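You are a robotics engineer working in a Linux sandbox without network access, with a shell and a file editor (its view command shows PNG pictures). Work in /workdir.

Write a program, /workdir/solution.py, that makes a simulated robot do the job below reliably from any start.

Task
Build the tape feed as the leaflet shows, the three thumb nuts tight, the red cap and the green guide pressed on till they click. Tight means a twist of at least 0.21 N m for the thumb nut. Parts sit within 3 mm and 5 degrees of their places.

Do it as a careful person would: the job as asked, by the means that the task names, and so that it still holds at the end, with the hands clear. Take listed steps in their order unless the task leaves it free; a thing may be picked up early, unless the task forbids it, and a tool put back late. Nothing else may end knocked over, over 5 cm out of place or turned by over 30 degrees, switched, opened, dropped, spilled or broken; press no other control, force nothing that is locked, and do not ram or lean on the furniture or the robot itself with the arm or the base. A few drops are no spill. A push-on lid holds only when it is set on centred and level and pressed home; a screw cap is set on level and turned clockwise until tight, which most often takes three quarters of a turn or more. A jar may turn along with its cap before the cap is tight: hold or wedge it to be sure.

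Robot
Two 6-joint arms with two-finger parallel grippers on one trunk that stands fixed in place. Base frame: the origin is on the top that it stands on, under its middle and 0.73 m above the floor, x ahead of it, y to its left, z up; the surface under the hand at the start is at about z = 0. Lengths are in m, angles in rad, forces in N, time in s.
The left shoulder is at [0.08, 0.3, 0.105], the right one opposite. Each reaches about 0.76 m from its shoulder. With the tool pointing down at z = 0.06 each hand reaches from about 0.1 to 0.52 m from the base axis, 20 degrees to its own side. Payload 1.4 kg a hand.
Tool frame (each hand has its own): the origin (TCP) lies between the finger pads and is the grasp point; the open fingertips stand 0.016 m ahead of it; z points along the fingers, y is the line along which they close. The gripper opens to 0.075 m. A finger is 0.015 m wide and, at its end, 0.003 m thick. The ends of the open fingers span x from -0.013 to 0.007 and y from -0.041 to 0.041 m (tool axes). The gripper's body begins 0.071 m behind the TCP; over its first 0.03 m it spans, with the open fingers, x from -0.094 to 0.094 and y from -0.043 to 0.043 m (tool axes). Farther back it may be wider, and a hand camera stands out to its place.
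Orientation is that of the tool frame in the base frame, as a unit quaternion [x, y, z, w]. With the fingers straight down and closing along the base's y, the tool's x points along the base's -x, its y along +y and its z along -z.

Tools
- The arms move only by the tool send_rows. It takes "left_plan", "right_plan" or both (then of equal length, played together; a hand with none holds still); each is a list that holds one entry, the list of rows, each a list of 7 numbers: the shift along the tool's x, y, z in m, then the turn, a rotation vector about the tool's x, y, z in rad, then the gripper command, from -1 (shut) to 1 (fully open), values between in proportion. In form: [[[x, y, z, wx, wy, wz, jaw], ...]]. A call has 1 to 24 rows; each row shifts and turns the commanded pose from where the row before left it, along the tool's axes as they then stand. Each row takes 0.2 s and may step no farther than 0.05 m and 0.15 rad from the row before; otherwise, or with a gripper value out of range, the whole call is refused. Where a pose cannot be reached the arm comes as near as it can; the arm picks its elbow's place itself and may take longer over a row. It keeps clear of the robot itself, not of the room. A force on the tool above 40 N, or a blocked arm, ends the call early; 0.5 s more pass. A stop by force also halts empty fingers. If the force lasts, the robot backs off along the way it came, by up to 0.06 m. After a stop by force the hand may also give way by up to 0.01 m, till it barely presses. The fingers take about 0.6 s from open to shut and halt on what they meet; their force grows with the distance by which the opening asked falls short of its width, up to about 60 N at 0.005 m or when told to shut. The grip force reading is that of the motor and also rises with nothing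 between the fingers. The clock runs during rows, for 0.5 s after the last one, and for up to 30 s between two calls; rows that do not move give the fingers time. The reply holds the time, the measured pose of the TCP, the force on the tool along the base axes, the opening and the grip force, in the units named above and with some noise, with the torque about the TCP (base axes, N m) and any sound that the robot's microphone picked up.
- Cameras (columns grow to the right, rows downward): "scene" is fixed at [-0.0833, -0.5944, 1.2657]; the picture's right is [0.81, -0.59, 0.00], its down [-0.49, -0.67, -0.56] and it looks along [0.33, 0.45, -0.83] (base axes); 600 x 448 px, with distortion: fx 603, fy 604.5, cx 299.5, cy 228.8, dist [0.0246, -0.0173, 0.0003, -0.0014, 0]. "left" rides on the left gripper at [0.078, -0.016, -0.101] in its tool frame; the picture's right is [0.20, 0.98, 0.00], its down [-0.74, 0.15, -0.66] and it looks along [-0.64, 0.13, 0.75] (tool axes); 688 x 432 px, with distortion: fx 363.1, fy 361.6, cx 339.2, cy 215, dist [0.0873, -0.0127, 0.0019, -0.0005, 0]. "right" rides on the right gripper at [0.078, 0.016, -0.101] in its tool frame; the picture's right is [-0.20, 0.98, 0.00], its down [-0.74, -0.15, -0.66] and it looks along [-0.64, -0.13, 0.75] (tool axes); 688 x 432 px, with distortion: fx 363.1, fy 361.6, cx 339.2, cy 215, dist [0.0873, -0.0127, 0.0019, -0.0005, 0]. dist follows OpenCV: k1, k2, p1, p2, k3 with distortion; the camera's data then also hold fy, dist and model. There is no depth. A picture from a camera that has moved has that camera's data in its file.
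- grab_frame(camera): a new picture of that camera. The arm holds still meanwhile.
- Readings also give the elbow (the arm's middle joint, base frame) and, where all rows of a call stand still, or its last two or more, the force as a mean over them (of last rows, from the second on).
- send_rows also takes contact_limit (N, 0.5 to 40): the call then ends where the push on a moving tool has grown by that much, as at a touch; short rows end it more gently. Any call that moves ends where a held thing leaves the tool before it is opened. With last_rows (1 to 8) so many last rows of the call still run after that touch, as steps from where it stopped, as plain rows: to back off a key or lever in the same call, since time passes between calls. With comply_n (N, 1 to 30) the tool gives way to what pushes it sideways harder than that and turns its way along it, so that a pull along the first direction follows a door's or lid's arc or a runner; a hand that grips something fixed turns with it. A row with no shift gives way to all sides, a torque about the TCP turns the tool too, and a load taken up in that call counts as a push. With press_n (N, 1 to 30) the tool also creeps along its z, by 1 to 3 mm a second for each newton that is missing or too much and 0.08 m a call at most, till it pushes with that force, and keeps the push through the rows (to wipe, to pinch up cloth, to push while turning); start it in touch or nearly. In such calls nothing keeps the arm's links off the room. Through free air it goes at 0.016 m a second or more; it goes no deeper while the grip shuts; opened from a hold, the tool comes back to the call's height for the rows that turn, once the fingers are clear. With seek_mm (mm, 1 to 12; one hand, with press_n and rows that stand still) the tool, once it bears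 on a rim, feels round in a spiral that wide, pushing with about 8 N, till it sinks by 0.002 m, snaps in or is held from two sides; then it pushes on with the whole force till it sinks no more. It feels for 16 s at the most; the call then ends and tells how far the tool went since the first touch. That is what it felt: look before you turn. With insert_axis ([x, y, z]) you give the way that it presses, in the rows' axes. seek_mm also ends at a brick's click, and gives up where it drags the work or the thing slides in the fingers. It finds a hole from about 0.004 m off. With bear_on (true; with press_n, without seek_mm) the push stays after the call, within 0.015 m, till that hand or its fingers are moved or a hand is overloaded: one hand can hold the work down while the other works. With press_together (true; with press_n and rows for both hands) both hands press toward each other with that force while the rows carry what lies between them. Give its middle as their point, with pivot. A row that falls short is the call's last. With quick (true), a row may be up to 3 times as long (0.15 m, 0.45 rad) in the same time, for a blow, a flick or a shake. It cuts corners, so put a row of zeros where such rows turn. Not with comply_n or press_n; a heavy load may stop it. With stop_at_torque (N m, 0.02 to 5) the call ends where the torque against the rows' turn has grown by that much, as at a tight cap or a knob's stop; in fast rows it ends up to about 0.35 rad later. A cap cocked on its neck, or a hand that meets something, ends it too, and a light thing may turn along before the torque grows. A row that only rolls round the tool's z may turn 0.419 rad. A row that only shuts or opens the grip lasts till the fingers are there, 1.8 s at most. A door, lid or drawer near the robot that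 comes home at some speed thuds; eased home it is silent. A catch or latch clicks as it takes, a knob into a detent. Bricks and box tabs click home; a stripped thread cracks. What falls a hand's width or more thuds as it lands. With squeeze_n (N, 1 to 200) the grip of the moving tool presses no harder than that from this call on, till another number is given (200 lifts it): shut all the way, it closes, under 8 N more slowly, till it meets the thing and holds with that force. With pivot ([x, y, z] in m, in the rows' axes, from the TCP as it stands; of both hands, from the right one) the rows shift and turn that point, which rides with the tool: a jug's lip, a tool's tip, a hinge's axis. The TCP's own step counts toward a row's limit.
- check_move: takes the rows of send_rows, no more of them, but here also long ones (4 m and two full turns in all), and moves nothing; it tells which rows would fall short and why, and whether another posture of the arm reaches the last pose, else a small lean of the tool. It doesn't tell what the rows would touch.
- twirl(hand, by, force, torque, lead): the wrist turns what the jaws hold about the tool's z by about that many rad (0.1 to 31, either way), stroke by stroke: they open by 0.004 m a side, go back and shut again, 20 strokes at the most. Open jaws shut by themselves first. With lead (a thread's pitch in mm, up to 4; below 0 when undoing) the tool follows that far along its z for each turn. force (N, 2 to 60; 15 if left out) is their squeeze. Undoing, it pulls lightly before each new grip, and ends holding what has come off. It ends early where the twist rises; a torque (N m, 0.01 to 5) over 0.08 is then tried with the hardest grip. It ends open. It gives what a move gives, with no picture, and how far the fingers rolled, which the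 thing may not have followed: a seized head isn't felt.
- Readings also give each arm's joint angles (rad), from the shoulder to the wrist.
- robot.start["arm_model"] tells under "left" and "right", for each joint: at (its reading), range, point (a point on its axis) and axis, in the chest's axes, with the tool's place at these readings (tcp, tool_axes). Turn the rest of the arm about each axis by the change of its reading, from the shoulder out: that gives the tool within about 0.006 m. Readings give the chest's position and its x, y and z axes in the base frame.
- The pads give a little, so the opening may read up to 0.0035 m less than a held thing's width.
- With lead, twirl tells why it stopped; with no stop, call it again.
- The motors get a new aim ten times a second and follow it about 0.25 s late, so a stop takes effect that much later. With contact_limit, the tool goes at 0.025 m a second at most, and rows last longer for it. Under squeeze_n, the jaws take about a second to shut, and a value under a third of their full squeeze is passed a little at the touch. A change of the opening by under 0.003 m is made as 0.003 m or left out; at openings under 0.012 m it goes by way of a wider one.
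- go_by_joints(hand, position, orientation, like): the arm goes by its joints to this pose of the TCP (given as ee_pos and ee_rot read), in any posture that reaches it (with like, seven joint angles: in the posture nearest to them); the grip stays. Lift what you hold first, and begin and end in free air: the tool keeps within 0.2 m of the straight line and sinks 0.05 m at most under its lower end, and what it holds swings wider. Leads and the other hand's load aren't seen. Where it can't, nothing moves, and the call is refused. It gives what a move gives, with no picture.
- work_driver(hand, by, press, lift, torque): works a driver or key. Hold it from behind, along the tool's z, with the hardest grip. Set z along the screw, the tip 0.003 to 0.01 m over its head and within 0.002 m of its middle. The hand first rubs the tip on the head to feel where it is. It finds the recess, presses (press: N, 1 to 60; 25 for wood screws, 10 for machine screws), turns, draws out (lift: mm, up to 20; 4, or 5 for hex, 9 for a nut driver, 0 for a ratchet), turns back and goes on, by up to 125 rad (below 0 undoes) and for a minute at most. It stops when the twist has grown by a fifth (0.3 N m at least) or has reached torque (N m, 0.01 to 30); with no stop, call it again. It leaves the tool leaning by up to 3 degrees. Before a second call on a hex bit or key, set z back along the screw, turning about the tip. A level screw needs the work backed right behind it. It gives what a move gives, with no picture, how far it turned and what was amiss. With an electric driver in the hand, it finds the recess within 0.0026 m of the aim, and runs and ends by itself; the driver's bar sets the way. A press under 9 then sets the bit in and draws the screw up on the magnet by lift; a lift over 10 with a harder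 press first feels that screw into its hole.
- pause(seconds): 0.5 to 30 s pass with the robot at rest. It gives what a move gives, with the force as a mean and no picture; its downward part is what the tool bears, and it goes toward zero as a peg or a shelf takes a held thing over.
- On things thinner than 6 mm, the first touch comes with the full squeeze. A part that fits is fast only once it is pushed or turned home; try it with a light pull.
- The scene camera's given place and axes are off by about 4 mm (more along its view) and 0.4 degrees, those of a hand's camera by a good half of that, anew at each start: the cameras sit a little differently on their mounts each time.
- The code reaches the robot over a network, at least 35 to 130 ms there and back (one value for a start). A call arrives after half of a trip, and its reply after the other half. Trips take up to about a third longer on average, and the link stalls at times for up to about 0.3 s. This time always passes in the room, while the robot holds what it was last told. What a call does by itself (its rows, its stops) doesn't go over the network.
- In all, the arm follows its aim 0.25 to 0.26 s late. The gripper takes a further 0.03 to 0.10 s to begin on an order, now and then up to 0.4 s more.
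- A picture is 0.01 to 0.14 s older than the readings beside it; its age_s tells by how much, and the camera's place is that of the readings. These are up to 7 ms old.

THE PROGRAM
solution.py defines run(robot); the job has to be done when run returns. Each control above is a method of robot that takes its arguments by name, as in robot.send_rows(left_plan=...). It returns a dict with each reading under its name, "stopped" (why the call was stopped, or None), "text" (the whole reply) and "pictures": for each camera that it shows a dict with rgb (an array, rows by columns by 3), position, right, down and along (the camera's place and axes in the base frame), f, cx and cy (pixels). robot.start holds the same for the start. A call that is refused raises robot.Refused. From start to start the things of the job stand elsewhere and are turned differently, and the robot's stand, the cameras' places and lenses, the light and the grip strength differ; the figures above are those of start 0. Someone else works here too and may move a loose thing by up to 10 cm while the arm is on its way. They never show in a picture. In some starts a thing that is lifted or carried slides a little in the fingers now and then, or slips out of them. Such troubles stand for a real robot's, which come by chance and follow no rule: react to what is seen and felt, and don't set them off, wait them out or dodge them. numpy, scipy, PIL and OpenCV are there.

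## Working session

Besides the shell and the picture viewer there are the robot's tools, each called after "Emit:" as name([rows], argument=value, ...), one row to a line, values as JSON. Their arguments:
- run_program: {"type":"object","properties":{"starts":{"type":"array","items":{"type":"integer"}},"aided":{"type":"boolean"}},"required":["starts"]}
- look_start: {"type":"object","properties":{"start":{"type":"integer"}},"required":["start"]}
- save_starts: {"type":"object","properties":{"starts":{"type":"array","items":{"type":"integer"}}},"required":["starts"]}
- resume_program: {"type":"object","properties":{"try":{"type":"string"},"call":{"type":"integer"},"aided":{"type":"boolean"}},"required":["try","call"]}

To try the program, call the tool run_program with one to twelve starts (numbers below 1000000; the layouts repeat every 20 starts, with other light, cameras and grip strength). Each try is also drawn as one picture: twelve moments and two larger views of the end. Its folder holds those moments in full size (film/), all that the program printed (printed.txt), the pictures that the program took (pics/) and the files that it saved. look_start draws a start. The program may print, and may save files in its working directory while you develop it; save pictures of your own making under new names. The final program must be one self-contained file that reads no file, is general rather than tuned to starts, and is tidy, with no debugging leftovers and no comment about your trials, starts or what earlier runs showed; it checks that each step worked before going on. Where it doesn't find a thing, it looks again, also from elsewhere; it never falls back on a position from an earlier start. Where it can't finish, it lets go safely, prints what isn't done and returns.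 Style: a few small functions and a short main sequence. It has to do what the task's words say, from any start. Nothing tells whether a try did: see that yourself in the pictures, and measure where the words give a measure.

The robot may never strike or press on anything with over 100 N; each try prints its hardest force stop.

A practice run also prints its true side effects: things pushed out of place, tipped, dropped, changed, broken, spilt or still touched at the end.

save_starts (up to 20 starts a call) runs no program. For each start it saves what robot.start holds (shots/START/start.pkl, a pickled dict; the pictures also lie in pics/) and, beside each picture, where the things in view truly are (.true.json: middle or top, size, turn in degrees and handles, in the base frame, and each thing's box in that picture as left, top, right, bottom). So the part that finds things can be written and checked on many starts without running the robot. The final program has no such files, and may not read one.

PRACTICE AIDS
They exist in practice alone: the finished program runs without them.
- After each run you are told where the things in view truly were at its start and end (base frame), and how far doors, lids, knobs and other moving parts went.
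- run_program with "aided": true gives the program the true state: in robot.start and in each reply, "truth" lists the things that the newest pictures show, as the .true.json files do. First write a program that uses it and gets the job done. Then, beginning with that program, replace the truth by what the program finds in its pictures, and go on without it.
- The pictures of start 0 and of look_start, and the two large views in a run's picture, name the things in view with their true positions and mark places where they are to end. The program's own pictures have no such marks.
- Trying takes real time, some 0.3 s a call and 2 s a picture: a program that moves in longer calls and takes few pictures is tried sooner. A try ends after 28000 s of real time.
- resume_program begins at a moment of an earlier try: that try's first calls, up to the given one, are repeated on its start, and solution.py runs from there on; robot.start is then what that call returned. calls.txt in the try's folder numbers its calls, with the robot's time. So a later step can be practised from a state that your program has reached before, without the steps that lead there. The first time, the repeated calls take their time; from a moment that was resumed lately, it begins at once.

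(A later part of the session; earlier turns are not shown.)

```bash
cd /workdir; ls; ls dev dev/src; wc -l dev/src/*; cat runs/013_start0/log.txt | head -200
```

```text
dev
pics
runs
shots
solution.py
start0
tmp
dev:
ba.pkl
ba.py
ba2.py
ba3.json
ba3.py
build.sh
dbg.py
e1.py
e2.py
fingers.py
fit0.py
grip.py
kin.py
lib.py
mont.py
src
t1.py
t10.py
t11.py
t12.py
t13.py
t14.py
t2.py
t3.py
t4.py
t5.py
t6.py
t7.py
t8.py
t9.py
trace.py
vis0.py
x1.py
x2.py
x3.py

dev/src:
00_head.py
10_geom.py
20_shapes.py
30_vision.py
40_arm.py
50_find.py
55_parts.py
60_bench.py
70_plan.py
80_skills.py
90_main.py
   13 dev/src/00_head.py
  164 dev/src/10_geom.py
  110 dev/src/20_shapes.py
  125 dev/src/30_vision.py
  208 dev/src/40_arm.py
   44 dev/src/50_find.py
  132 dev/src/55_parts.py
   81 dev/src/60_bench.py
  113 dev/src/70_plan.py
  158 dev/src/80_skills.py
   54 dev/src/90_main.py
 1202 total
  #30 align [ 1.9 -0.9 -0.7 -0.7 -9.8  0.9] sup 0.90 len 952
  #30 align [ 0.9 -0.1 -0.7  1.7  6.1 -0.6] sup 0.87 len 1017
  #30 align [-0.3 -0.  -0.3 -0.4 -0.9 -0.1] sup 0.91 len 907
  #30 align [-0.7  0.3 -0.3  0.2  0.9 -0.9] sup 0.86 len 917
  #30 align [ 1.  -0.1  0.4 -0.2  1.2 -0.6] sup 0.72 len 534
  #30 align [-1.1  0.2  0.  -0.7 -2.  -0.5] sup 0.54 len 191
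  #30 align [ 0.   0.   0.3 -0.5  1.  -0.5] sup 0.79 len 168
  #30 align [-0.1 -0.3  0.2 -1.5 -3.   0.4] sup 0.90 len 952
  #30 align [ 0.6 -0.  -0.3  0.6  4.  -0.7] sup 0.87 len 1015
  #30 align [-0.1  0.1 -0.1 -0.5 -0.4  0.4] sup 0.90 len 907
  #30 align [-0.6  0.3 -0.1  0.   0.5 -0.8] sup 0.88 len 918
  #30 align [ 0.9 -0.1  0.4 -0.3  1.7 -0.5] sup 0.73 len 534
  #30 align [-1.2  0.3  0.  -1.1 -2.  -0.8] sup 0.54 len 191
  #30 align [ 0.   0.   0.4 -0.6  1.1 -0.5] sup 0.79 len 168
  #30 align [ 2.5  1.7 -1.7  7.  -3.1 -3.9] sup 0.76 len 1610
  #30 align [0.2 0.8 0.3 1.2 0.4 2.8] sup 0.93 len 686
  #30 align [ 1.7 -2.5  0.5  1.3  0.9  1.6] sup 0.63 len 144
  #30 align [-1.2  1.1 -1.4 -3.6 -3.  -4. ] sup 1.00 len 320
  #30 align [ 0.3  0.1  0.3  1.1 -1.  -0. ] sup 0.99 len 232
  #30 align [ 0.4 -0.2 -0.1 -0.   0.8 -0.9] sup 0.76 len 1611
  #30 align [1.  1.9 1.  0.6 1.7 2.3] sup 0.71 len 666
  #30 align [-6.1 -3.2 -2.7 -0.6 -4.8  1.3] sup 0.63 len 144
  #30 align [-0.7  1.3 -1.4 -4.1 -2.2 -5. ] sup 1.00 len 320
  #30 align [ 0.5 -0.1  0.4  2.3 -0.   0.3] sup 0.98 len 232
#30 t29 spacer cost 0.3 left at [153. 104.] yaw 90 lean 0 lift 0.0 op 34 sl 0.35 | at [ 11. -13.] yaw -15 lean 0 lift 0.0 op 25 sl 0.43 
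  #33 align [-1.7  0.7 -3.   5.7  3.5  2.1] sup 0.76 len 742
     settle x1 [-0.6 -0.5 -1.2] bias [-0.8 -0.  -2.5  1.4 -1.  -0.4]
  gripped: moved [ 0.2 -0.3 -0.1] score 0.90 w 15.8 hold-nominal [0.  0.5 0.1]
  #39 align [-0.6  0.  -0.9 -5.1 -0.2  0.6] sup 0.77 len 1940
     in hand [ 0.   0.  -0.2] [-0.1 -2.1 -0. ] sup 0.85
     settle x1 [ 0.1  0.2 -0.5] bias [-0.6 -0.8 -3.1  1.6 -1.7 -1.4]
  #41 align [-0.4  0.1 -0.3 -0.1 -0.1 -0.4] sup 0.72 len 1835
     in hand [ 0.   0.  -0.2] [-0.  -2.2 -0. ] sup 0.84
     settle x3 [ 0.2 -0.4 -0.5] bias [-0.7 -1.8 -1.2 -0.5 -0.1 -2.5]
  #45 lower to 40.5 True [-0.2 -0.4  0.3] F [-0.09, 0.19, 0.19] w 15.8
  #46 lower to 0.0 True [-0.5 -0.2  1.6] F [-0.08, 0.25, 0.55] w 15.8
  #49 align [ 0.5  0.9  0.2 -1.7  1.8 -1.8] sup 0.73 len 1862
  seated [-0.3  0.1  1.2] [ 0.  -0.2  0. ] sup 0.88
#49 t89 spacer cost 0.2 left at [101. -29.] yaw 45 lean 0 lift 0.0 op 34 sl 0.33 | at [-11. -48.] yaw -60 lean 0 lift 0.0 op 25 sl 0.42 
  #51 align [-1.1  0.2  0.1 -1.9  1.  -1.8] sup 0.84 len 1271
     settle x1 [-0.6 -0.5 -0.4] bias [-0.2 -1.3  0.9 -1.2  1.9  0.4]
  gripped: moved [-1.1 -0.6  0.2] score 0.98 w 16.9 hold-nominal [ 0.5  0.5 -0.7]
  #57 align [-0.2 -0.2 -0.4 -1.4  0.2 -0.1] sup 0.84 len 1470
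     in hand [-0.7  0.  -0.7] [-0.1 -2.3 -0. ] sup 0.86
     settle x2 [-0.6  0.4 -0.3] bias [-0.5 -3.  -0.4 -3.3  1.  -0.7]
  #60 align [ 0.  -0.1 -0.  -0.1  0.1 -0.2] sup 0.81 len 1461
     in hand [-0.7  0.1 -0.6] [-0.1 -2.3 -0. ] sup 0.83
     settle x3 [ 0.1  0.4 -0.4] bias [-1.1 -4.2  0.3 -4.7  0.8 -0.3]
  #64 lower to 46.4 True [ 0.5  0.5 -1.3] F [1.22, -0.79, 0.47] w 16.9
  #65 lower to 0.0 True [ 0.2 -0.6  0.8] F [-0.29, -0.11, 0.92] w 16.9
  #68 align [ 0.  -0.4 -0.2  0.6  0.2  0.6] sup 0.86 len 1418
  seated [ 0.1 -0.3  1.6] [-0.1 -0.1 -0. ] sup 0.83
#68 t54 spacer cost 0.7 right at [ 112. -185.] yaw 45 lean 11 lift 0.7 op 34 sl 0.48 | at [ 11. -83.] yaw 45 lean 12 lift 0.6 op 25 sl 0.45 
  #73 align [-0.6 -3.3 -0.9  2.6 -4.   0.4] sup 0.87 len 448
     settle x2 [-0.3 -0.2  1. ] bias [  2.5   1.2 -10.9   5.8  -0.    3. ]
  gripped: moved [-0.2 -0.3  0.1] score 0.99 w 16.9 hold-nominal [ 0.5  0.5 -1.8]
  #80 align [-0.7  2.  -0.9 -4.7 -3.3  3.5] sup 0.79 len 2315
     in hand [ 0.7 -0.2 -0.3] [ 0. -2.  0.] sup 0.75
     settle x1 [ 0.3 -0.8 -0.8] bias [  2.4   2.9 -16.1   8.7   0.5   2.6]
  #82 align [-0.  -0.4  0.1  1.7  0.3 -0.2] sup 0.81 len 2267
     in hand [ 0.6 -0.2 -0.2] [ 0.1 -2.1  0. ] sup 0.79
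     settle x5 [ 0.4 -0.4 -5.6] bias [  1.6  -0.4 -17.1  11.    0.4   3.8]
  #88 lower to 40.5 True [ 0.1 -0.4 -2.7] F [3.02, 3.79, 0.62] w 16.9
  #89 lower to 0.6 True [ 0.5 -0.3 -0.9] F [0.9, 0.7, 1.76] w 16.9
  #92 align [ 0.   0.1 -0.2 -0.4 -0.4 -0.3] sup 0.84 len 2152
  seated [-0.5 -0.2  0.8] [ 0.1 -0.2 -0. ] sup 0.85
#92 t136 brake ring cost 0.2 left at [140. 152.] yaw 91 lean 0 lift 0.0 op 54 sl 0.38 | at [  0. 108.] yaw 90 lean 0 lift 0.0 op 45 sl 0.44 
  #96 align [ 0.   0.7 -0.5 -0.2 -0.1  0.7] sup 0.73 len 458
     settle x2 [-0.5 -0.4 -1.9] bias [-0.6 -2.   0.  -3.8 -1.7 -1.4]
  gripped: moved [-0.1  0.  -0.4] score 0.98 w 36.0 hold-nominal [-0.   0.1 -2.2]
  #103 align [-0.1  0.1  0.   0.1 -1.6  0.7] sup 0.99 len 526
     in hand [0.2 0.1 0.4] [-0.2 -0.8  0. ] sup 0.89
     settle x1 [-0.4 -0.8  0.5] bias [-1.7 -2.2  1.3 -5.5 -2.7 -3.1]
  #105 align [-0.2 -0.5  0.2  0.  -0.2 -1.7] sup 0.97 len 464
     in hand [0.2 0.1 0.4] [-0.2 -0.8  0. ] sup 0.86
     settle x4 [ 0.1  0.2 -0.7] bias [-1.8 -1.3 -1.6 -5.1 -4.6 -2.2]
  #110 lower to 51.2 True [ 0.4 -0.1  1. ] F [0.2, 0.28, 0.78] w 36.0
  #111 lower to 0.0 True [0.3 0.9 0.6] F [-0.04, -0.26, 0.8] w 36.0
  #114 align [ 0.   0.2 -0.3  0.2 -0.7  0.3] sup 0.95 len 586
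  seated [-0.4  0.1  0.5] [ 0.4  0.1 -0. ] sup 0.93
#114 t226 platter cost 0.1 left at [-15. 271.] yaw 121 lean 1 lift 0.0 op 32 sl 0.48 | at [  0. 108.] yaw 90 lean 0 lift 0.0 op 23 sl 0.44 
  #116 align [ 0.2  0.2 -0.1  0.9 -1.5 -1.4] sup 0.99 len 144
     settle x1 [-0.5 -0.5  1.6] bias [-0.8 -0.1  3.8 -5.1 -2.   0.7]
  gripped: moved [-0.4 -0.2 -0.5] score 0.89 w 14.8 hold-nominal [ 0.1 -0.2 -0.3]
  #122 align [-0.  -0.2 -0.   0.3  0.8 -0.8] sup 0.94 len 144
     in hand [ 0.9 -0.1 -1.5] [-0.3  0.1  0.1] sup 0.83
     settle x3 [-0.3  0.4 -1. ] bias [ 0.5 -5.6 -3.2 -5.2 -5.3 -0.8]
  #126 align [ 0.   0.1  0.  -0.7  0.3 -0.3] sup 0.87 len 152
     in hand [ 0.9 -0.1 -1.4] [-0.2  0.1  0. ] sup 0.82
     settle x5 [ 0.7 -0.3  1.1] bias [-1.2 -6.9 -0.5 -5.8 -6.2  1.2]
  #132 lower to 41.2 True [ 0.1 -0.6 -1.2] F [-0.28, -0.05, -0.71] w 14.8
  #133 lower to 0.0 True [0.5 0.5 0.9] F [0.22, -0.2, 0.95] w 14.8
  #136 align [-0.6 -0.  -0.1 -0.5 -1.4 -0.3] sup 0.93 len 564
  seated [-0.5 -0.1  0.6] [0.1 0.2 0. ] sup 0.93
#136 t267 reel cost 0.2 left at [ 27. 435.] yaw 137 lean 0 lift 0.4 op 40 sl 0.45 | at [  0. 108.] yaw 75 lean 0 lift 0.0 op 31 sl 0.46 
  #138 align [-0.1  0.3 -0.3  0.1 -1.1 -0.5] sup 1.00 len 100
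     settle x4 [-0.7  0.3 -0.8] bias [ 3.4 -1.8  1.6 -4.8 -2.9  4.7]
  gripped: moved [-0.6  0.1 -0.7] score 0.72 w 24.8 hold-nominal [ 0.4 -0.4 -1.5]
  #147 align [ 0.3  0.4 -0.2  0.8 -0.5  1.3] sup 0.96 len 389
     in hand [-0.1  0.2  0.3] [-1.  -5.6 -0.1] sup 0.26
     settle x1 [-0.2 -0.5 -1.2] bias [ 1.1 -3.6  1.4 -4.6 -6.1  1.8]
  #149 align [ 0.6 -0.1  0.   1.7  0.2  1. ] sup 0.98 len 401
     in hand [-0.1  0.2  0.3] [-0.9 -5.4 -0.1] sup 0.24
     settle x5 [ 0.2 -0.4 -0.2] bias [-1.9 -5.6 -1.7 -7.6 -8.5  1.4]
  #155 lower to 38.2 True [-0.  -0.7  0.8] F [0.17, 0.26, 0.16] w 24.8
  #156 lower to 0.0 True [ 0.9 -0.5  2.1] F [-0.22, -0.29, 1.31] w 24.8
  #159 align [-0.   0.  -0.2 -0.3 -0.  -0. ] sup 0.89 len 798
  seated [-1.   3.1  0.1] [ 0.  -0.1 -0. ] sup 0.75
#159 t312 cover cost 0.2 left at [130. 270.] yaw 121 lean 0 lift 0.0 op 42 sl 0.29 | at [  0. 108.] yaw 75 lean 0 lift 0.0 op 33 sl 0.38 
  #161 align [-0.2 -0.1  0.2  0.3  0.5 -0.6] sup 0.74 len 638
     settle x2 [-1.2 -0.3 -0.5] bias [-1.   0.4  0.3 -3.1 -2.2  0.1]
  gripped: moved [-0.1  0.  -1.1] score 0.99 w 24.1 hold-nominal [ 0.4 -0.6 -1.3]
  #168 align [ 0.6  0.3 -0.  -1.   0.2  1.2] sup 0.72 len 532
     in hand [ 0.3  0.1 -2.1] [-0.3 -0.3  0. ] sup 0.83
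     settle x1 [0.2 0.2 0.1] bias [-1.6 -0.2  1.7 -3.8 -5.3 -0.8]
  #170 align [-0.5 -0.2  0.   0.4 -0.7 -0.9] sup 0.69 len 603
     in hand [ 0.3  0.1 -2.1] [-0.3 -0.3 -0. ] sup 0.83
     settle x5 [-0.3 -0.4  0.2] bias [-1.9  0.3 -4.9 -3.8 -4.1  0.5]
  #176 lower to 31.2 True [0.8 0.1 1.4] F [0.16, -0.19, 0.44] w 24.1
  #177 lower to 0.0 True [ 0.6 -0.   0.6] F [0.07, 0.3, 0.68] w 24.1
  #180 align [ 0.2  0.2 -0.1 -0.3 -0.1  0.6] sup 0.98 len 661
  seated [-0.1  0.7  0.2] [ 0.1 -0.1  0. ] sup 0.96
#180 t188 rubber roller cost 0.8 right at [  28. -290.] yaw -75 lean 11 lift 0.0 op 46 sl 0.49 | at [-11. -48.] yaw -60 lean 11 lift 0.0 op 37 sl 0.15 
  #183 align [-0.1 -0.   0.4  0.6  0.1  0. ] sup 1.00 len 120
     settle x4 [ 0.6 -0.4 -0.5] bias [ 2.6 -1.  -9.1  6.   0.6  1.7]
  gripped: moved [-0.1 -1.4  0.2] score 0.94 w 28.8 hold-nominal [-0.2  0.6 -0.2]
  #192 align [-0.9 -0.3 -0.  -1.6 -1.7  0.3] sup 0.82 len 1128
     in hand [-1.6 -0.3 -1.6] [ 0.9 -0.1  0.1] sup 0.68
     settle x2 [-0.3 -0.6  0.3] bias [ 3.  -5.3 -9.   5.1  1.9  1.9]
  #195 align [-0.1 -0.2  0.1 -0.9 -0.3 -0.2] sup 0.80 len 1140
     in hand [-1.7 -0.4 -1.5] [0.9 0.1 0.1] sup 0.63
     settle x3 [-0.2  0.   0.5] bias [ 3.2 -1.  -9.   4.   2.3  3. ]
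  #199 lower to 36.4 False [-0.4  0.2  4.9] F [2.13, 1.81, 1.64] w 28.8
   #200 send_rows {'stopped': 'stopped in row 2 (right hand): it sank and bears again, or is held from two sides; the commanded pose is now the measured one', 'the right tool went since the first touch': [0.0001, -0.0004, -0.0414], 'stopped in row 2 (right hand)': 'it sank and bears again, or is held from two sides; the commanded pose is now the measured one'}
  #200 push (6,) {'seek_mm': 4} [ -0.2   0.1 -42.1] F [0.2, 0.1, 0.5]
  #201 lower to 0.0 True [ 1.7 -0.1 -0.7] F [0.88, 0.22, 0.2] w 28.8
  #204 align [ 0.4 -0.3  0.1 -0.5  1.1 -0. ] sup 0.84 len 1287
  seated [0.  0.9 1.7] [0.1 0.1 0. ] sup 0.98
#204 t357 guide roller cost 0.5 left at [ -83. -226.] yaw 45 lean 0 lift 0.0 op 46 sl 0.25 | at [ 11. -13.] yaw 30 lean 0 lift 0.0 op 37 sl 0.36 
  #210 align [-0.2  0.1 -0.1 -0.6 -0.  -0.6] sup 0.68 len 848
     settle x5 [-0.8  0.5 -0.6] bias [ -5.6   0.2 -19.4   6.4   3.9  -3.3]
  gripped: moved [-0.1  0.4 -0.1] score 0.88 w 28.1 hold-nominal [ 0.7  0.7 -2.2]
  #220 align [-0.5  0.5 -0.6 -2.  -0.4  0. ] sup 0.73 len 2925
     in hand [-0.1  0.1 -0.7] [-0.1 -1.2 -0. ] sup 0.63
     settle x2 [ 0.3  0.5 -1. ] bias [ -4.7  -2.8 -15.9   5.2  -3.4  -2.5]
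  #223 align [-0.1 -0.2  0.   0.2  0.3  0.1] sup 0.73 len 2973
     in hand [-0.2  0.1 -0.7] [-0.1 -1.1 -0. ] sup 0.63
     settle x5 [ 0.1 -1.1  0.9] bias [ -4.8   0.2 -19.3   6.7  -4.1  -2. ]
  #229 lower to 30.5 True [-0.5 -0.8 -0.8] F [1.08, -0.43, 0.68] w 28.1
  #230 lower to 0.0 True [-0.8 -0.9  0.9] F [0.54, -0.31, 0.49] w 28.1
  #233 align [-0.   0.2 -0.  -0.7  0.3  0.3] sup 0.77 len 2658
  seated [-0.3 -0.4  0.6] [0. 0. 0.] sup 0.84
#233 t415 guide roller cost 3.5 right at [ 146. -499.] yaw -70 lean 35 lift 0.2 op 46 sl 0.28 | at [ 11. -83.] yaw 75 lean 57 lift 0.0 op 37 sl 0.87 
  #236 align [-0.1 -0.  -0.1 -0.1 -0.4 -0.2] sup 0.47 len 172
     settle x1 [-0.1  0.2  0.8] bias [-0.2  0.9 -0.6 -0.2 -0.6  1.2]
  gripped: moved [0. 0. 0.] score 0.72 w 28.1 hold-nominal [ 0.5 -1.7  0.7]
  #243 align [-4.2 -1.2  0.3  4.  -7.  -2.2] sup 0.74 len 2346
     in hand [-0.9  0.2 -0.2] [-0.4 -0.3  0.5] sup 0.52
     settle x3 [-0.4  0.1 -0.4] bias [-2.1 -2.1  0.3 -6.  -1.9 -1.4]
  #247 align [-0.1  1.  -0.9 -1.9  0.2  1.3] sup 0.54 len 2348
     in hand [-0.4  0.1 -0.4] [-0.3  1.   0.4] sup 0.49
     settle x3 [-0.3 -0.  -0.2] bias [ 0.1 -3.1  0.5 -6.7  1.3 -1.6]
  #251 lower to 30.5 True [-0.5  0.1  1.6] F [0.11, 0.21, 0.31] w 28.1
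  #252 lower to 0.0 True [0.2 0.5 2.1] F [0.1, 0.32, 1.17] w 28.1
  #255 align [-0.8 -0.3  0.1  0.6 -1.2 -1. ] sup 0.78 len 1979
  seated [-0.2  0.1  0.4] [0. 0. 0.] sup 1.00
#255 t515 sleeve cost 1.2 right at [ 138. -262.] yaw 30 lean 35 lift 0.0 op 32 sl 1.12 | at [ 0. 22.] yaw 75 lean 34 lift 0.0 op 23 sl 0.69 
  #257 align [-0.6 -0.1 -0.3  1.5 -0.4 -2.9] sup 0.70 len 172
     settle x1 [-0.5 -0.9  1.5] bias [-0.8  2.2 -0.2 -1.5 -0.1 -1.3]
  gripped: moved [-1.2 -0.8 -0.4] score 0.91 w 15.1 hold-nominal [-0.5 -0.3  0. ]
  #263 align [-0.6  0.8  0.4 -2.   0.3  0.5] sup 0.77 len 1922
     in hand [-1.7  0.1 -0.8] [ 0.   0.2 -0. ] sup 0.72
     settle x3 [ 0.3 -0.5  0.3] bias [-1.4 -5.7  0.5 -0.5 -0.1 -4.8]
  #267 align [-0.2 -0.  -0.  -0.2 -0.1  0.8] sup 0.73 len 2343
     in hand [-1.9  0.  -0.5] [-0.  0.  0.] sup 0.75
     settle x5 [-0.2 -0.  -0.7] bias [-1.3 -3.   2.8 -5.7  0.8 -1.6]
  #273 lower to 47.9 False [1.1 1.7 7.5] F [1.84, 2.96, 3.16] w 15.1
   #274 send_rows {'stopped': 'stopped in row 2 (right hand): it sank and bears again, or is held from two sides; the commanded pose is now the measured one', 'the right tool went since the first touch': [0.0031, 0.0058, -0.0551], 'stopped in row 2 (right hand)': 'it sank and bears again, or is held from two sides; the commanded pose is now the measured one'}
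  #274 push (6,) {'seek_mm': 4} [  2.7   6.6 -55.2] F [-0.5, 0.6, -0.7]
  #275 lower to 0.0 True [-0.3  0.2  0.4] F [-0.42, -0.58, 2.15] w 15.1
  #278 align [-0.2  0.6 -0.1 -1.8  0.3  0.5] sup 0.71 len 1672
  seated [0. 0. 0.] [0. 0. 0.] sup 0.00
#278 t572 sleeve cost 2.6 right at [-112. -299.] yaw 0 lean 44 lift 2.6 op 32 sl 0.31 | at [   0. -118.] yaw 165 lean 46 lift 0.0 op 23 sl 0.39 
  #281 align [-1.4 -0.  -1.1 -3.1 -5.4  3.6] sup 0.61 len 1400
     settle x1 [-0.7 -0.7 -1.8] bias [-2.6 -0.4 -1.9  1.3 -3.1 -1.2]
  gripped: moved [0. 0. 0.] score 0.79 w 14.0 hold-nominal [-0.  -3.1  0.9]
  #288 align [-0.4 -0.7 -0.9  3.2 -1.5  0.7] sup 0.68 len 2492
     in hand [ 0.4 -0.1  0. ] [-0.  -3.1 -0.1] sup 0.28
     settle x1 [-0.4  0.5  0.6] bias [-2.7  0.2  0.2  0.1 -4.9  0.8]
  #290 align [ 0.3 -0.  -0.3  0.8 -0.4  0.4] sup 0.69 len 2516
     in hand [ 0.3 -0.   0.1] [ 0.  -3.1 -0. ] sup 0.25
     settle x2 [-0.1  0.3 -0.6] bias [-2.1  1.1 -2.7  4.3 -3.7 -1.6]
  #293 lower to 47.9 False [0.6 0.7 9.4] F [-0.51, 0.08, 3.35] w 14.0
   #294 send_rows {'the right tool went since the first touch': [-0.001, -0.0003, -0.0005]}
  #294 push (6,) {'seek_mm': 4} [-3.2  1.  -2.7] F [-0.3, 0.5, 8.0]
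  #295 lower to 0.0 False [-4.6  1.7 49.7] F [-5.33, -3.38, 18.96] w 14.0
  #298 align [ 1.1  0.6  0.9 -1.1 -0.2  1.1] sup 0.37 len 3092
  seated [-0.2  0.2 -0.7] [-0.1 -0.   0. ] sup 0.16
#298 t629 bridge cost 0.7 right at [  85. -316.] yaw 90 lean 23 lift 0.0 op 60 sl 0.58 | at [  0. -48.] yaw 90 lean 23 lift 0.0 op 51 sl 0.52 
  #301 align [ 0.5 -0.2  0.2  1.4  2.7  0.6] sup 0.73 len 1126
```

```bash
cd /workdir; cat dev/src/00_head.py dev/src/10_geom.py dev/src/20_shapes.py
```

```text
"""Builds the tape feed with two arms, guided by the hand cameras."""
import itertools
from contextlib import suppress
from copy import deepcopy
from dataclasses import dataclass, replace

import cv2
import numpy as np
from numpy.linalg import norm
from scipy.optimize import least_squares
from scipy.spatial import ConvexHull
from scipy.spatial.transform import Rotation

# ---------------------------------------------------------------- poses and solids

MM = 0.001
DEG = np.pi / 180
EYE = np.eye(4)


def pose(place=(0, 0, 0), turn=(0, 0, 0)):
    """4 x 4 pose from a place and a rotation vector or matrix."""
    out = np.eye(4)
    turn = np.asarray(turn, float)
    out[:3, :3] = turn if turn.ndim == 2 else cv2.Rodrigues(turn)[0]
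    out[:3, 3] = place
    return out


def inv(a):
    return pose(-a[:3, 3] @ a[:3, :3], a[:3, :3].T)


def step(twist):
    return pose(twist[:3], twist[3:])


def twist(a, b):
    """Shift and turn, in the axes of a, that lead from a to b."""
    d = inv(a) @ b
    return np.r_[d[:3, 3], Rotation.from_matrix(d[:3, :3]).as_rotvec()]


def unit(vectors):
    return vectors / (norm(vectors, axis=-1, keepdims=True) + 1e-12)


def carry(a, points):
    return points @ a[:3, :3].T + a[:3, 3]


def raised(a, height):
    return pose((0, 0, height)) @ a


def pointing(place, yaw, tilt):
    """Tool pose with the fingers down, swung by tilt towards the heading yaw."""
    return pose(place, (0, 0, yaw)) @ pose(turn=(0, np.pi - tilt, 0))


def lean(a):
    """Angle between the z axis of a pose and the vertical."""
    return np.arccos(np.clip(a[2, 2], -1, 1))


class Solid:
    """Convex body given by its corners in mm, with sample points along its edges."""

    def __init__(self, corners, holes=(), rounded=False, bore=0):
        self.corners, self.bore, self.hue = np.array(corners, float) * MM, bore * MM, (np.nan, np.nan)
        hull = ConvexHull(self.corners)
        self.planes = np.unique(hull.equations.round(7), axis=0)
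        self.middle = (self.corners.min(0) + self.corners.max(0)) / 2
        self.radius = norm(self.corners - self.middle, axis=1).max()
        rows = []
        for i, others in enumerate(hull.neighbors):
            for k, j in enumerate(others):
                one, two = hull.equations[[i, j], :3]
                if i < j and one @ two < 0.9999:
                    a, b = self.corners[np.delete(hull.simplices[i], k)]
                    n = int(np.ceil(norm(b - a) / max(2 * MM, self.radius / 50)))
                    crease = one @ two < 0.5 and not rounded
                    rows += [np.r_[a + (b - a) * (m + 0.5) / n, (b - a) / n, one, two, crease] for m in range(n)]
        for x, y, z, radius, side in holes:
            rim = np.array(circle(radius, z, (x, y))) * MM
            rows += [np.r_[(a + b) / 2, b - a, 0, 0, side, 0, 0, side, 1]
                     for a, b in zip(rim, np.roll(rim, 1, 0))]
        self.edges = np.array(rows)

    def outline(self, eye):
        """Rows (point, piece of edge) of the contours and creases that face the eye."""
        ray = eye - self.edges[:, :3]
        one = (ray * self.edges[:, 6:9]).sum(1) > 0
        two = (ray * self.edges[:, 9:12]).sum(1) > 0
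        return self.edges[(one != two) | (one & (self.edges[:, 12] > 0)), :6]

    def distance(self, points):
        return (points @ self.planes[:, :3].T + self.planes[:, 3]).max(1)

    def skin(self, spacing):
        """Points all over the surface."""
        low, high = self.corners.min(0), self.corners.max(0)
        grid = np.array(list(itertools.product(*(np.arange(a, b + spacing, spacing) for a, b in zip(low, high)))))
        sides = grid @ self.planes[:, :3].T + self.planes[:, 3]
        grid = (grid - sides.max(1)[:, None] * self.planes[sides.argmax(1), :3])[np.abs(sides.max(1)) < spacing / 2]
        points = np.vstack([self.corners, self.edges[:, :3], grid[self.distance(grid) < 1e-6]])
        return points[np.unique(np.rint(points / spacing * 1.5), axis=0, return_index=True)[1]]

    def hides(self, points, eye, margin):
        """Which points lie behind the solid, grown by margin, as seen from the eye."""
        a = points @ self.planes[:, :3].T + self.planes[:, 3] - margin
        b = self.planes[:, :3] @ eye + self.planes[:, 3] - margin
        cut = a / np.where(a == b, 1e-12, a - b)
        enters = np.where(a > 0, np.where(b > 0, np.inf, cut), 0).max(1)
        return enters < np.where((a <= 0) & (b > 0), cut, 1).min(1)


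def circle(radius, z, at=(0, 0), sides=40):
    angles = np.arange(sides) * 2 * np.pi / sides
    radius /= np.cos(np.pi / sides)
    return [(at[0] + radius * np.cos(a), at[1] + radius * np.sin(a), z) for a in angles]


def disc(radius, foot, top, bore=0, chamfer=0, at=(0, 0), faces=(1, -1)):
    rims = circle(radius, foot, at) + circle(radius - chamfer, top, at)
    if chamfer:
        rims += circle(radius, top - chamfer, at)
    return Solid(rims, [(*at, top if s > 0 else foot, bore, s) for s in faces if bore], bore=bore)


def box(xs, ys, zs, holes=()):
    return Solid(list(itertools.product(xs, ys, zs)), holes)


def joined(*solids):
    """Solids of one colour, without the edges along which they meet."""
    for solid, other in itertools.permutations(solids, 2):
        solid.edges = solid.edges[other.distance(solid.edges[:, :3]) > 0.1 * MM]
    return list(solids)


def placed(solids, where=EYE):
    return [(solid, where) for solid in solids]


class Terrain:
    """Height map, in cells of 1 mm, of some bodies and of another terrain under them."""
    HALF = np.array([500, 750])

    def __init__(self, bodies, under=None):
        self.maps = {0: under.maps[0].copy() if under else np.zeros(2 * self.HALF, np.float32)}
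        for solid, where in bodies:
            corners = self.cells(carry(where, solid.corners))
            window = tuple(slice(a, b + 1) for a, b in zip(corners.min(0), corners.max(0)))
            points = (np.moveaxis(np.mgrid[window], 0, -1) - self.HALF) * MM
            planes = solid.planes @ inv(where)
            up = planes[:, 2] > -1e-6
            levels = -(points @ planes[:, :2].T + planes[:, 3]) / np.where(up, np.maximum(planes[:, 2], 1e-6), planes[:, 2])
            top, foot = levels[..., up].min(2), levels[..., ~up].max(2)
            solid_there = (top > foot) & (norm(carry(inv(where), np.dstack([points, top]))[..., :2], axis=2) >= solid.bore)
            self.maps[0][window] = np.maximum(self.maps[0][window], top * solid_there)

    def cells(self, points):
        return np.clip(np.rint(points[..., :2] / MM).astype(int) + self.HALF, 0, 2 * self.HALF - 1)

    def height(self, points, margin=0):
        """The greatest height within margin mm of each point."""
        if margin not in self.maps:
            self.maps[margin] = cv2.dilate(self.maps[0], cv2.getStructuringElement(cv2.MORPH_ELLIPSE, (2 * margin + 1,) * 2))
        cells = self.cells(points)
        return self.maps[margin][cells[..., 0], cells[..., 1]]

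    def headroom(self, points, margin=0):
        """How far the points may sink before they touch."""
        return (points[:, 2] - self.height(points, margin)).min()



# ---------------------------------------------------------------- the work and the hand, in mm

# Colours as log(red / green), log(blue / green) and log brightness against the wood.
PAINTS = {"wood": (0.13, -0.25, 0), "table": (-0.23, -0.15, -0.42), "plate": (-0.07, 0.07, -0.47),
          "light": (0, 0, 0.3), "black": (0, 0.03, -1.0), "blue": (-0.45, 0.47, -0.5), "brass": (0.23, -0.95, -0.4),
          "brown": (0.47, -0.35, -0.75), "rust": (0.8, -0.36, -0.8), "red": (0.98, -0.02, -0.5), "green": (-0.46, -0.34, -0.4)}
SHADED = {"wood": (0.19, -0.33, -0.7), "table": (-0.26, -0.18, -0.9), "light": (0, -0.06, -0.2)}

# All poses are given in the frame of the base plate, which lies on the table under the plate's middle.
DECK = 21.2
BOARD = box((-84.5, 190), (-470, 470), (0, 9.4))
PLATE = box((-64.8, 64.8), (-171.5, 171.5), (9.4, DECK))
BOARD.hue, PLATE.hue = PAINTS["wood"][:2], PAINTS["plate"][:2]
SOCKET = box((-10.3, 10.3), (-162.3, -141.7), (DECK, 32.7))
PINS = {"spindle": (0, 108, 80.4), "far pillar": (0, 22, 77.1), "near pillar": (0, -118, 77.1),
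        "far pin": (11, -13, 69.7), "middle pin": (-11, -48, 75.6), "near pin": (11, -83, 69.7)}
FIXTURE = [BOARD, PLATE, SOCKET, *(disc(3.9, DECK, z, chamfer=1.7, at=(x, y)) for x, y, z in PINS.values())]
STAND = [box((50, 186), (-410, -220), (9.4, 15)), *(box((52, 118), (y - 4, y + 4), (15, 25)) for y in (-260, -370)),
         *(disc(3.5, 15, 33, at=(160, y)) for y in (-255, -315))]
LEAFLET = Solid([(x, y, z) for x, z in ((197, 0), (350, 272), (400, 0)) for y in (-221, 211)])
# In the robot's own frame: the camera's pole and the feet of the arms.
FEET = [disc(55, 0, 500), *(solid for y in (-300, 300) for solid in
                            (box((20, 92), (y - 105, y + 105), (0, 8)), disc(45, 0, 120, at=(60, y))))]

# Cross sections of a finger in the tool's frame: z, back and front x, inner and outer y.
SECTIONS = [(16, -1.9, 6.1, 0, 2.5), (14, -7.1, 6.1, 0, 3.2), (-11.3, -29.4, 6.1, 0.8, 7.6),
            (-53.2, -67.7, 6.1, 3.9, 25.1), (-58, -100, 8, 3, 29), (-75, -100, 8, 3, 29)]
FINGERS = {side: joined(*(Solid([(x, side * y, z) for z, *rest in pair for x in rest[:2] for y in rest[2:]], rounded=True)
                          for pair in zip(SECTIONS, SECTIONS[1:]))) for side in (1, -1)}
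PALM = [box((-94, 10), (-50, 50), (-101, -71)), disc(34, -210, -101, at=(-44, 0)),
        Solid([(x, y, z) for x, z in ((-10, -101), (-10, -150), (87, -92), (101, -108), (75, -140)) for y in (-35, 35)])]
WRIST = box((-140, -44), (-32, 32), (-200, -132))       # the motor there does not roll with the hand
PAD = pose((0, 0, 0.01))


def fingers(width, tool=EYE, sections=5):
    return [(solid, tool @ pose((0, side * width / 2, 0))) for side in (1, -1) for solid in FINGERS[side][:sections]]


def spins(count, tilt=0.0, span=2 * np.pi):
    return [pose(turn=(0, 0, yaw)) @ pose(turn=(tilt, 0, 0)) for yaw in np.arange(count) * span / count]


@dataclass(eq=False)
class Kind:
    """A sort of part. Its solids stand on z = 0; a part's pose is that of its middle."""
    name: str
    solids: list
    paints: tuple       # its colours, the main one first
    rests: list         # the attitudes in which it can lie on level ground
    alike: list         # turns that leave it the same
    width: float        # between the fingers, in mm
    pinch: tuple        # x and z of the point between the pads, which close along x, in mm

    def __post_init__(self):
        self.height = max(solid.corners[:, 2].max() for solid in self.solids)
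        self.foot = pose((0, 0, -self.height / 2))
        for solid in self.solids[:2] if len(self.paints) > 1 else self.solids:
            solid.hue = PAINTS[self.paints[0]][:2]
        self.skin = carry(self.foot, np.vstack([solid.skin(max(3 * MM, solid.radius / 12)) for solid in self.solids]))
        self.radius = norm(self.skin, axis=1).max()
        self.alike = np.array(self.alike)
        pinch = np.array([self.pinch[0], 0, self.pinch[1]]) * MM
        self.grasps = {(side, n): self.foot @ pointing(pinch, side * np.pi / 2, n * 11.5 * DEG) @ inv(PAD)
                       for side in ((1, -1) if pinch[0] or len(self.alike) == 1 else (1,)) for n in range(-13, 14)}


UPRIGHT, UPENDED, LYING = [EYE], spins(1, np.pi), spins(12, np.pi / 2)
ROUND = spins(24)
ROD = dict(rests=UPRIGHT + LYING[:6], alike=ROUND + spins(24, np.pi))
ROLLER_SOLIDS = [disc(15, 24, 26, 4.2, faces=[1]), disc(15, 0, 2, 4.2, faces=[-1]), disc(12.1, 2, 24)]
ROLLER_SOLIDS[2].edges = joined(*map(deepcopy, ROLLER_SOLIDS))[2].edges

SPACER = Kind("spacer", [disc(8.8, 0, 10, 4.2)], ("brass",), **ROD, width=18, pinch=(0, 8))
RING = Kind("brake ring", [disc(18.9, 0, 10, 4.2)], ("brown",), **ROD, width=38, pinch=(0, 8))
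PLATTER = Kind("platter", joined(disc(7.8, 3, 19, 4.2, faces=[1]), disc(57.8, 0, 3)), ("light",), UPRIGHT, ROUND, 16, (0, 12))
REEL = Kind("reel", [disc(50, 0, 19, 28)], ("light",), UPRIGHT, ROD["alike"], 24, (38, 13))
COVER = Kind("cover", joined(disc(12.9, 15, 29, 4.2, faces=[1]), disc(52, 12.5, 15), disc(24, 0, 12.5)), ("blue",),
             UPRIGHT, ROUND, 26, (0, 23.5))
ROLLER = Kind("guide roller", ROLLER_SOLIDS, ("light", "rust"), **ROD, width=30, pinch=(0, 23))
RUBBER = replace(ROLLER, name="rubber roller")
SLEEVE = Kind("sleeve", [disc(7.8, 0, 38, 4.2)], ("black",), **ROD, width=16, pinch=(0, 30))
BRIDGE = Kind("bridge", [box((-22, 22), (-84, 84), (0, 8), [(x, y + 48, 8, 4.5, 1) for x, y, _ in list(PINS.values())[1:]])],
              ("light",), spins(24), UPRIGHT, 44, (0, 7.5))
NUT = Kind("thumb nut", joined(disc(14.4, 5, 14, 3.9, faces=[1]), disc(9, 0, 5, 3.9, faces=[-1])), ("brass",),
           UPRIGHT + UPENDED, ROUND, 29, (0, 11))
CAP = Kind("red cap", [disc(7.8, 0, 16, 4, chamfer=3, faces=[-1])], ("red", "rust"),
           UPRIGHT + UPENDED + LYING + spins(12, 0.75 * np.pi), ROUND, 16, (0, 9))
GUIDE = Kind("green guide", [box((-13, 13), (-9, 9), (10, 20)), box((-5, 5), (-5, 5), (0, 10)),
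                             box((2.5, 7.5), (-8, 8), (20, 36)), box((-7.5, -2.5), (-8, 8), (20, 36))], ("green",),
             spins(18, np.pi / 2), spins(2), 26, (0, 19))
KINDS = [PLATTER, BRIDGE, REEL, ROLLER, COVER, RING, NUT, SPACER, CAP, GUIDE, SLEEVE]


@dataclass(eq=False)
class Part:
    kind: Kind
    pose: np.ndarray
    score: float = 0

    @property
    def bodies(self):
        return placed(self.kind.solids, self.pose @ self.kind.foot)

    @property
    def place(self):
        return self.pose[:3, 3]
```

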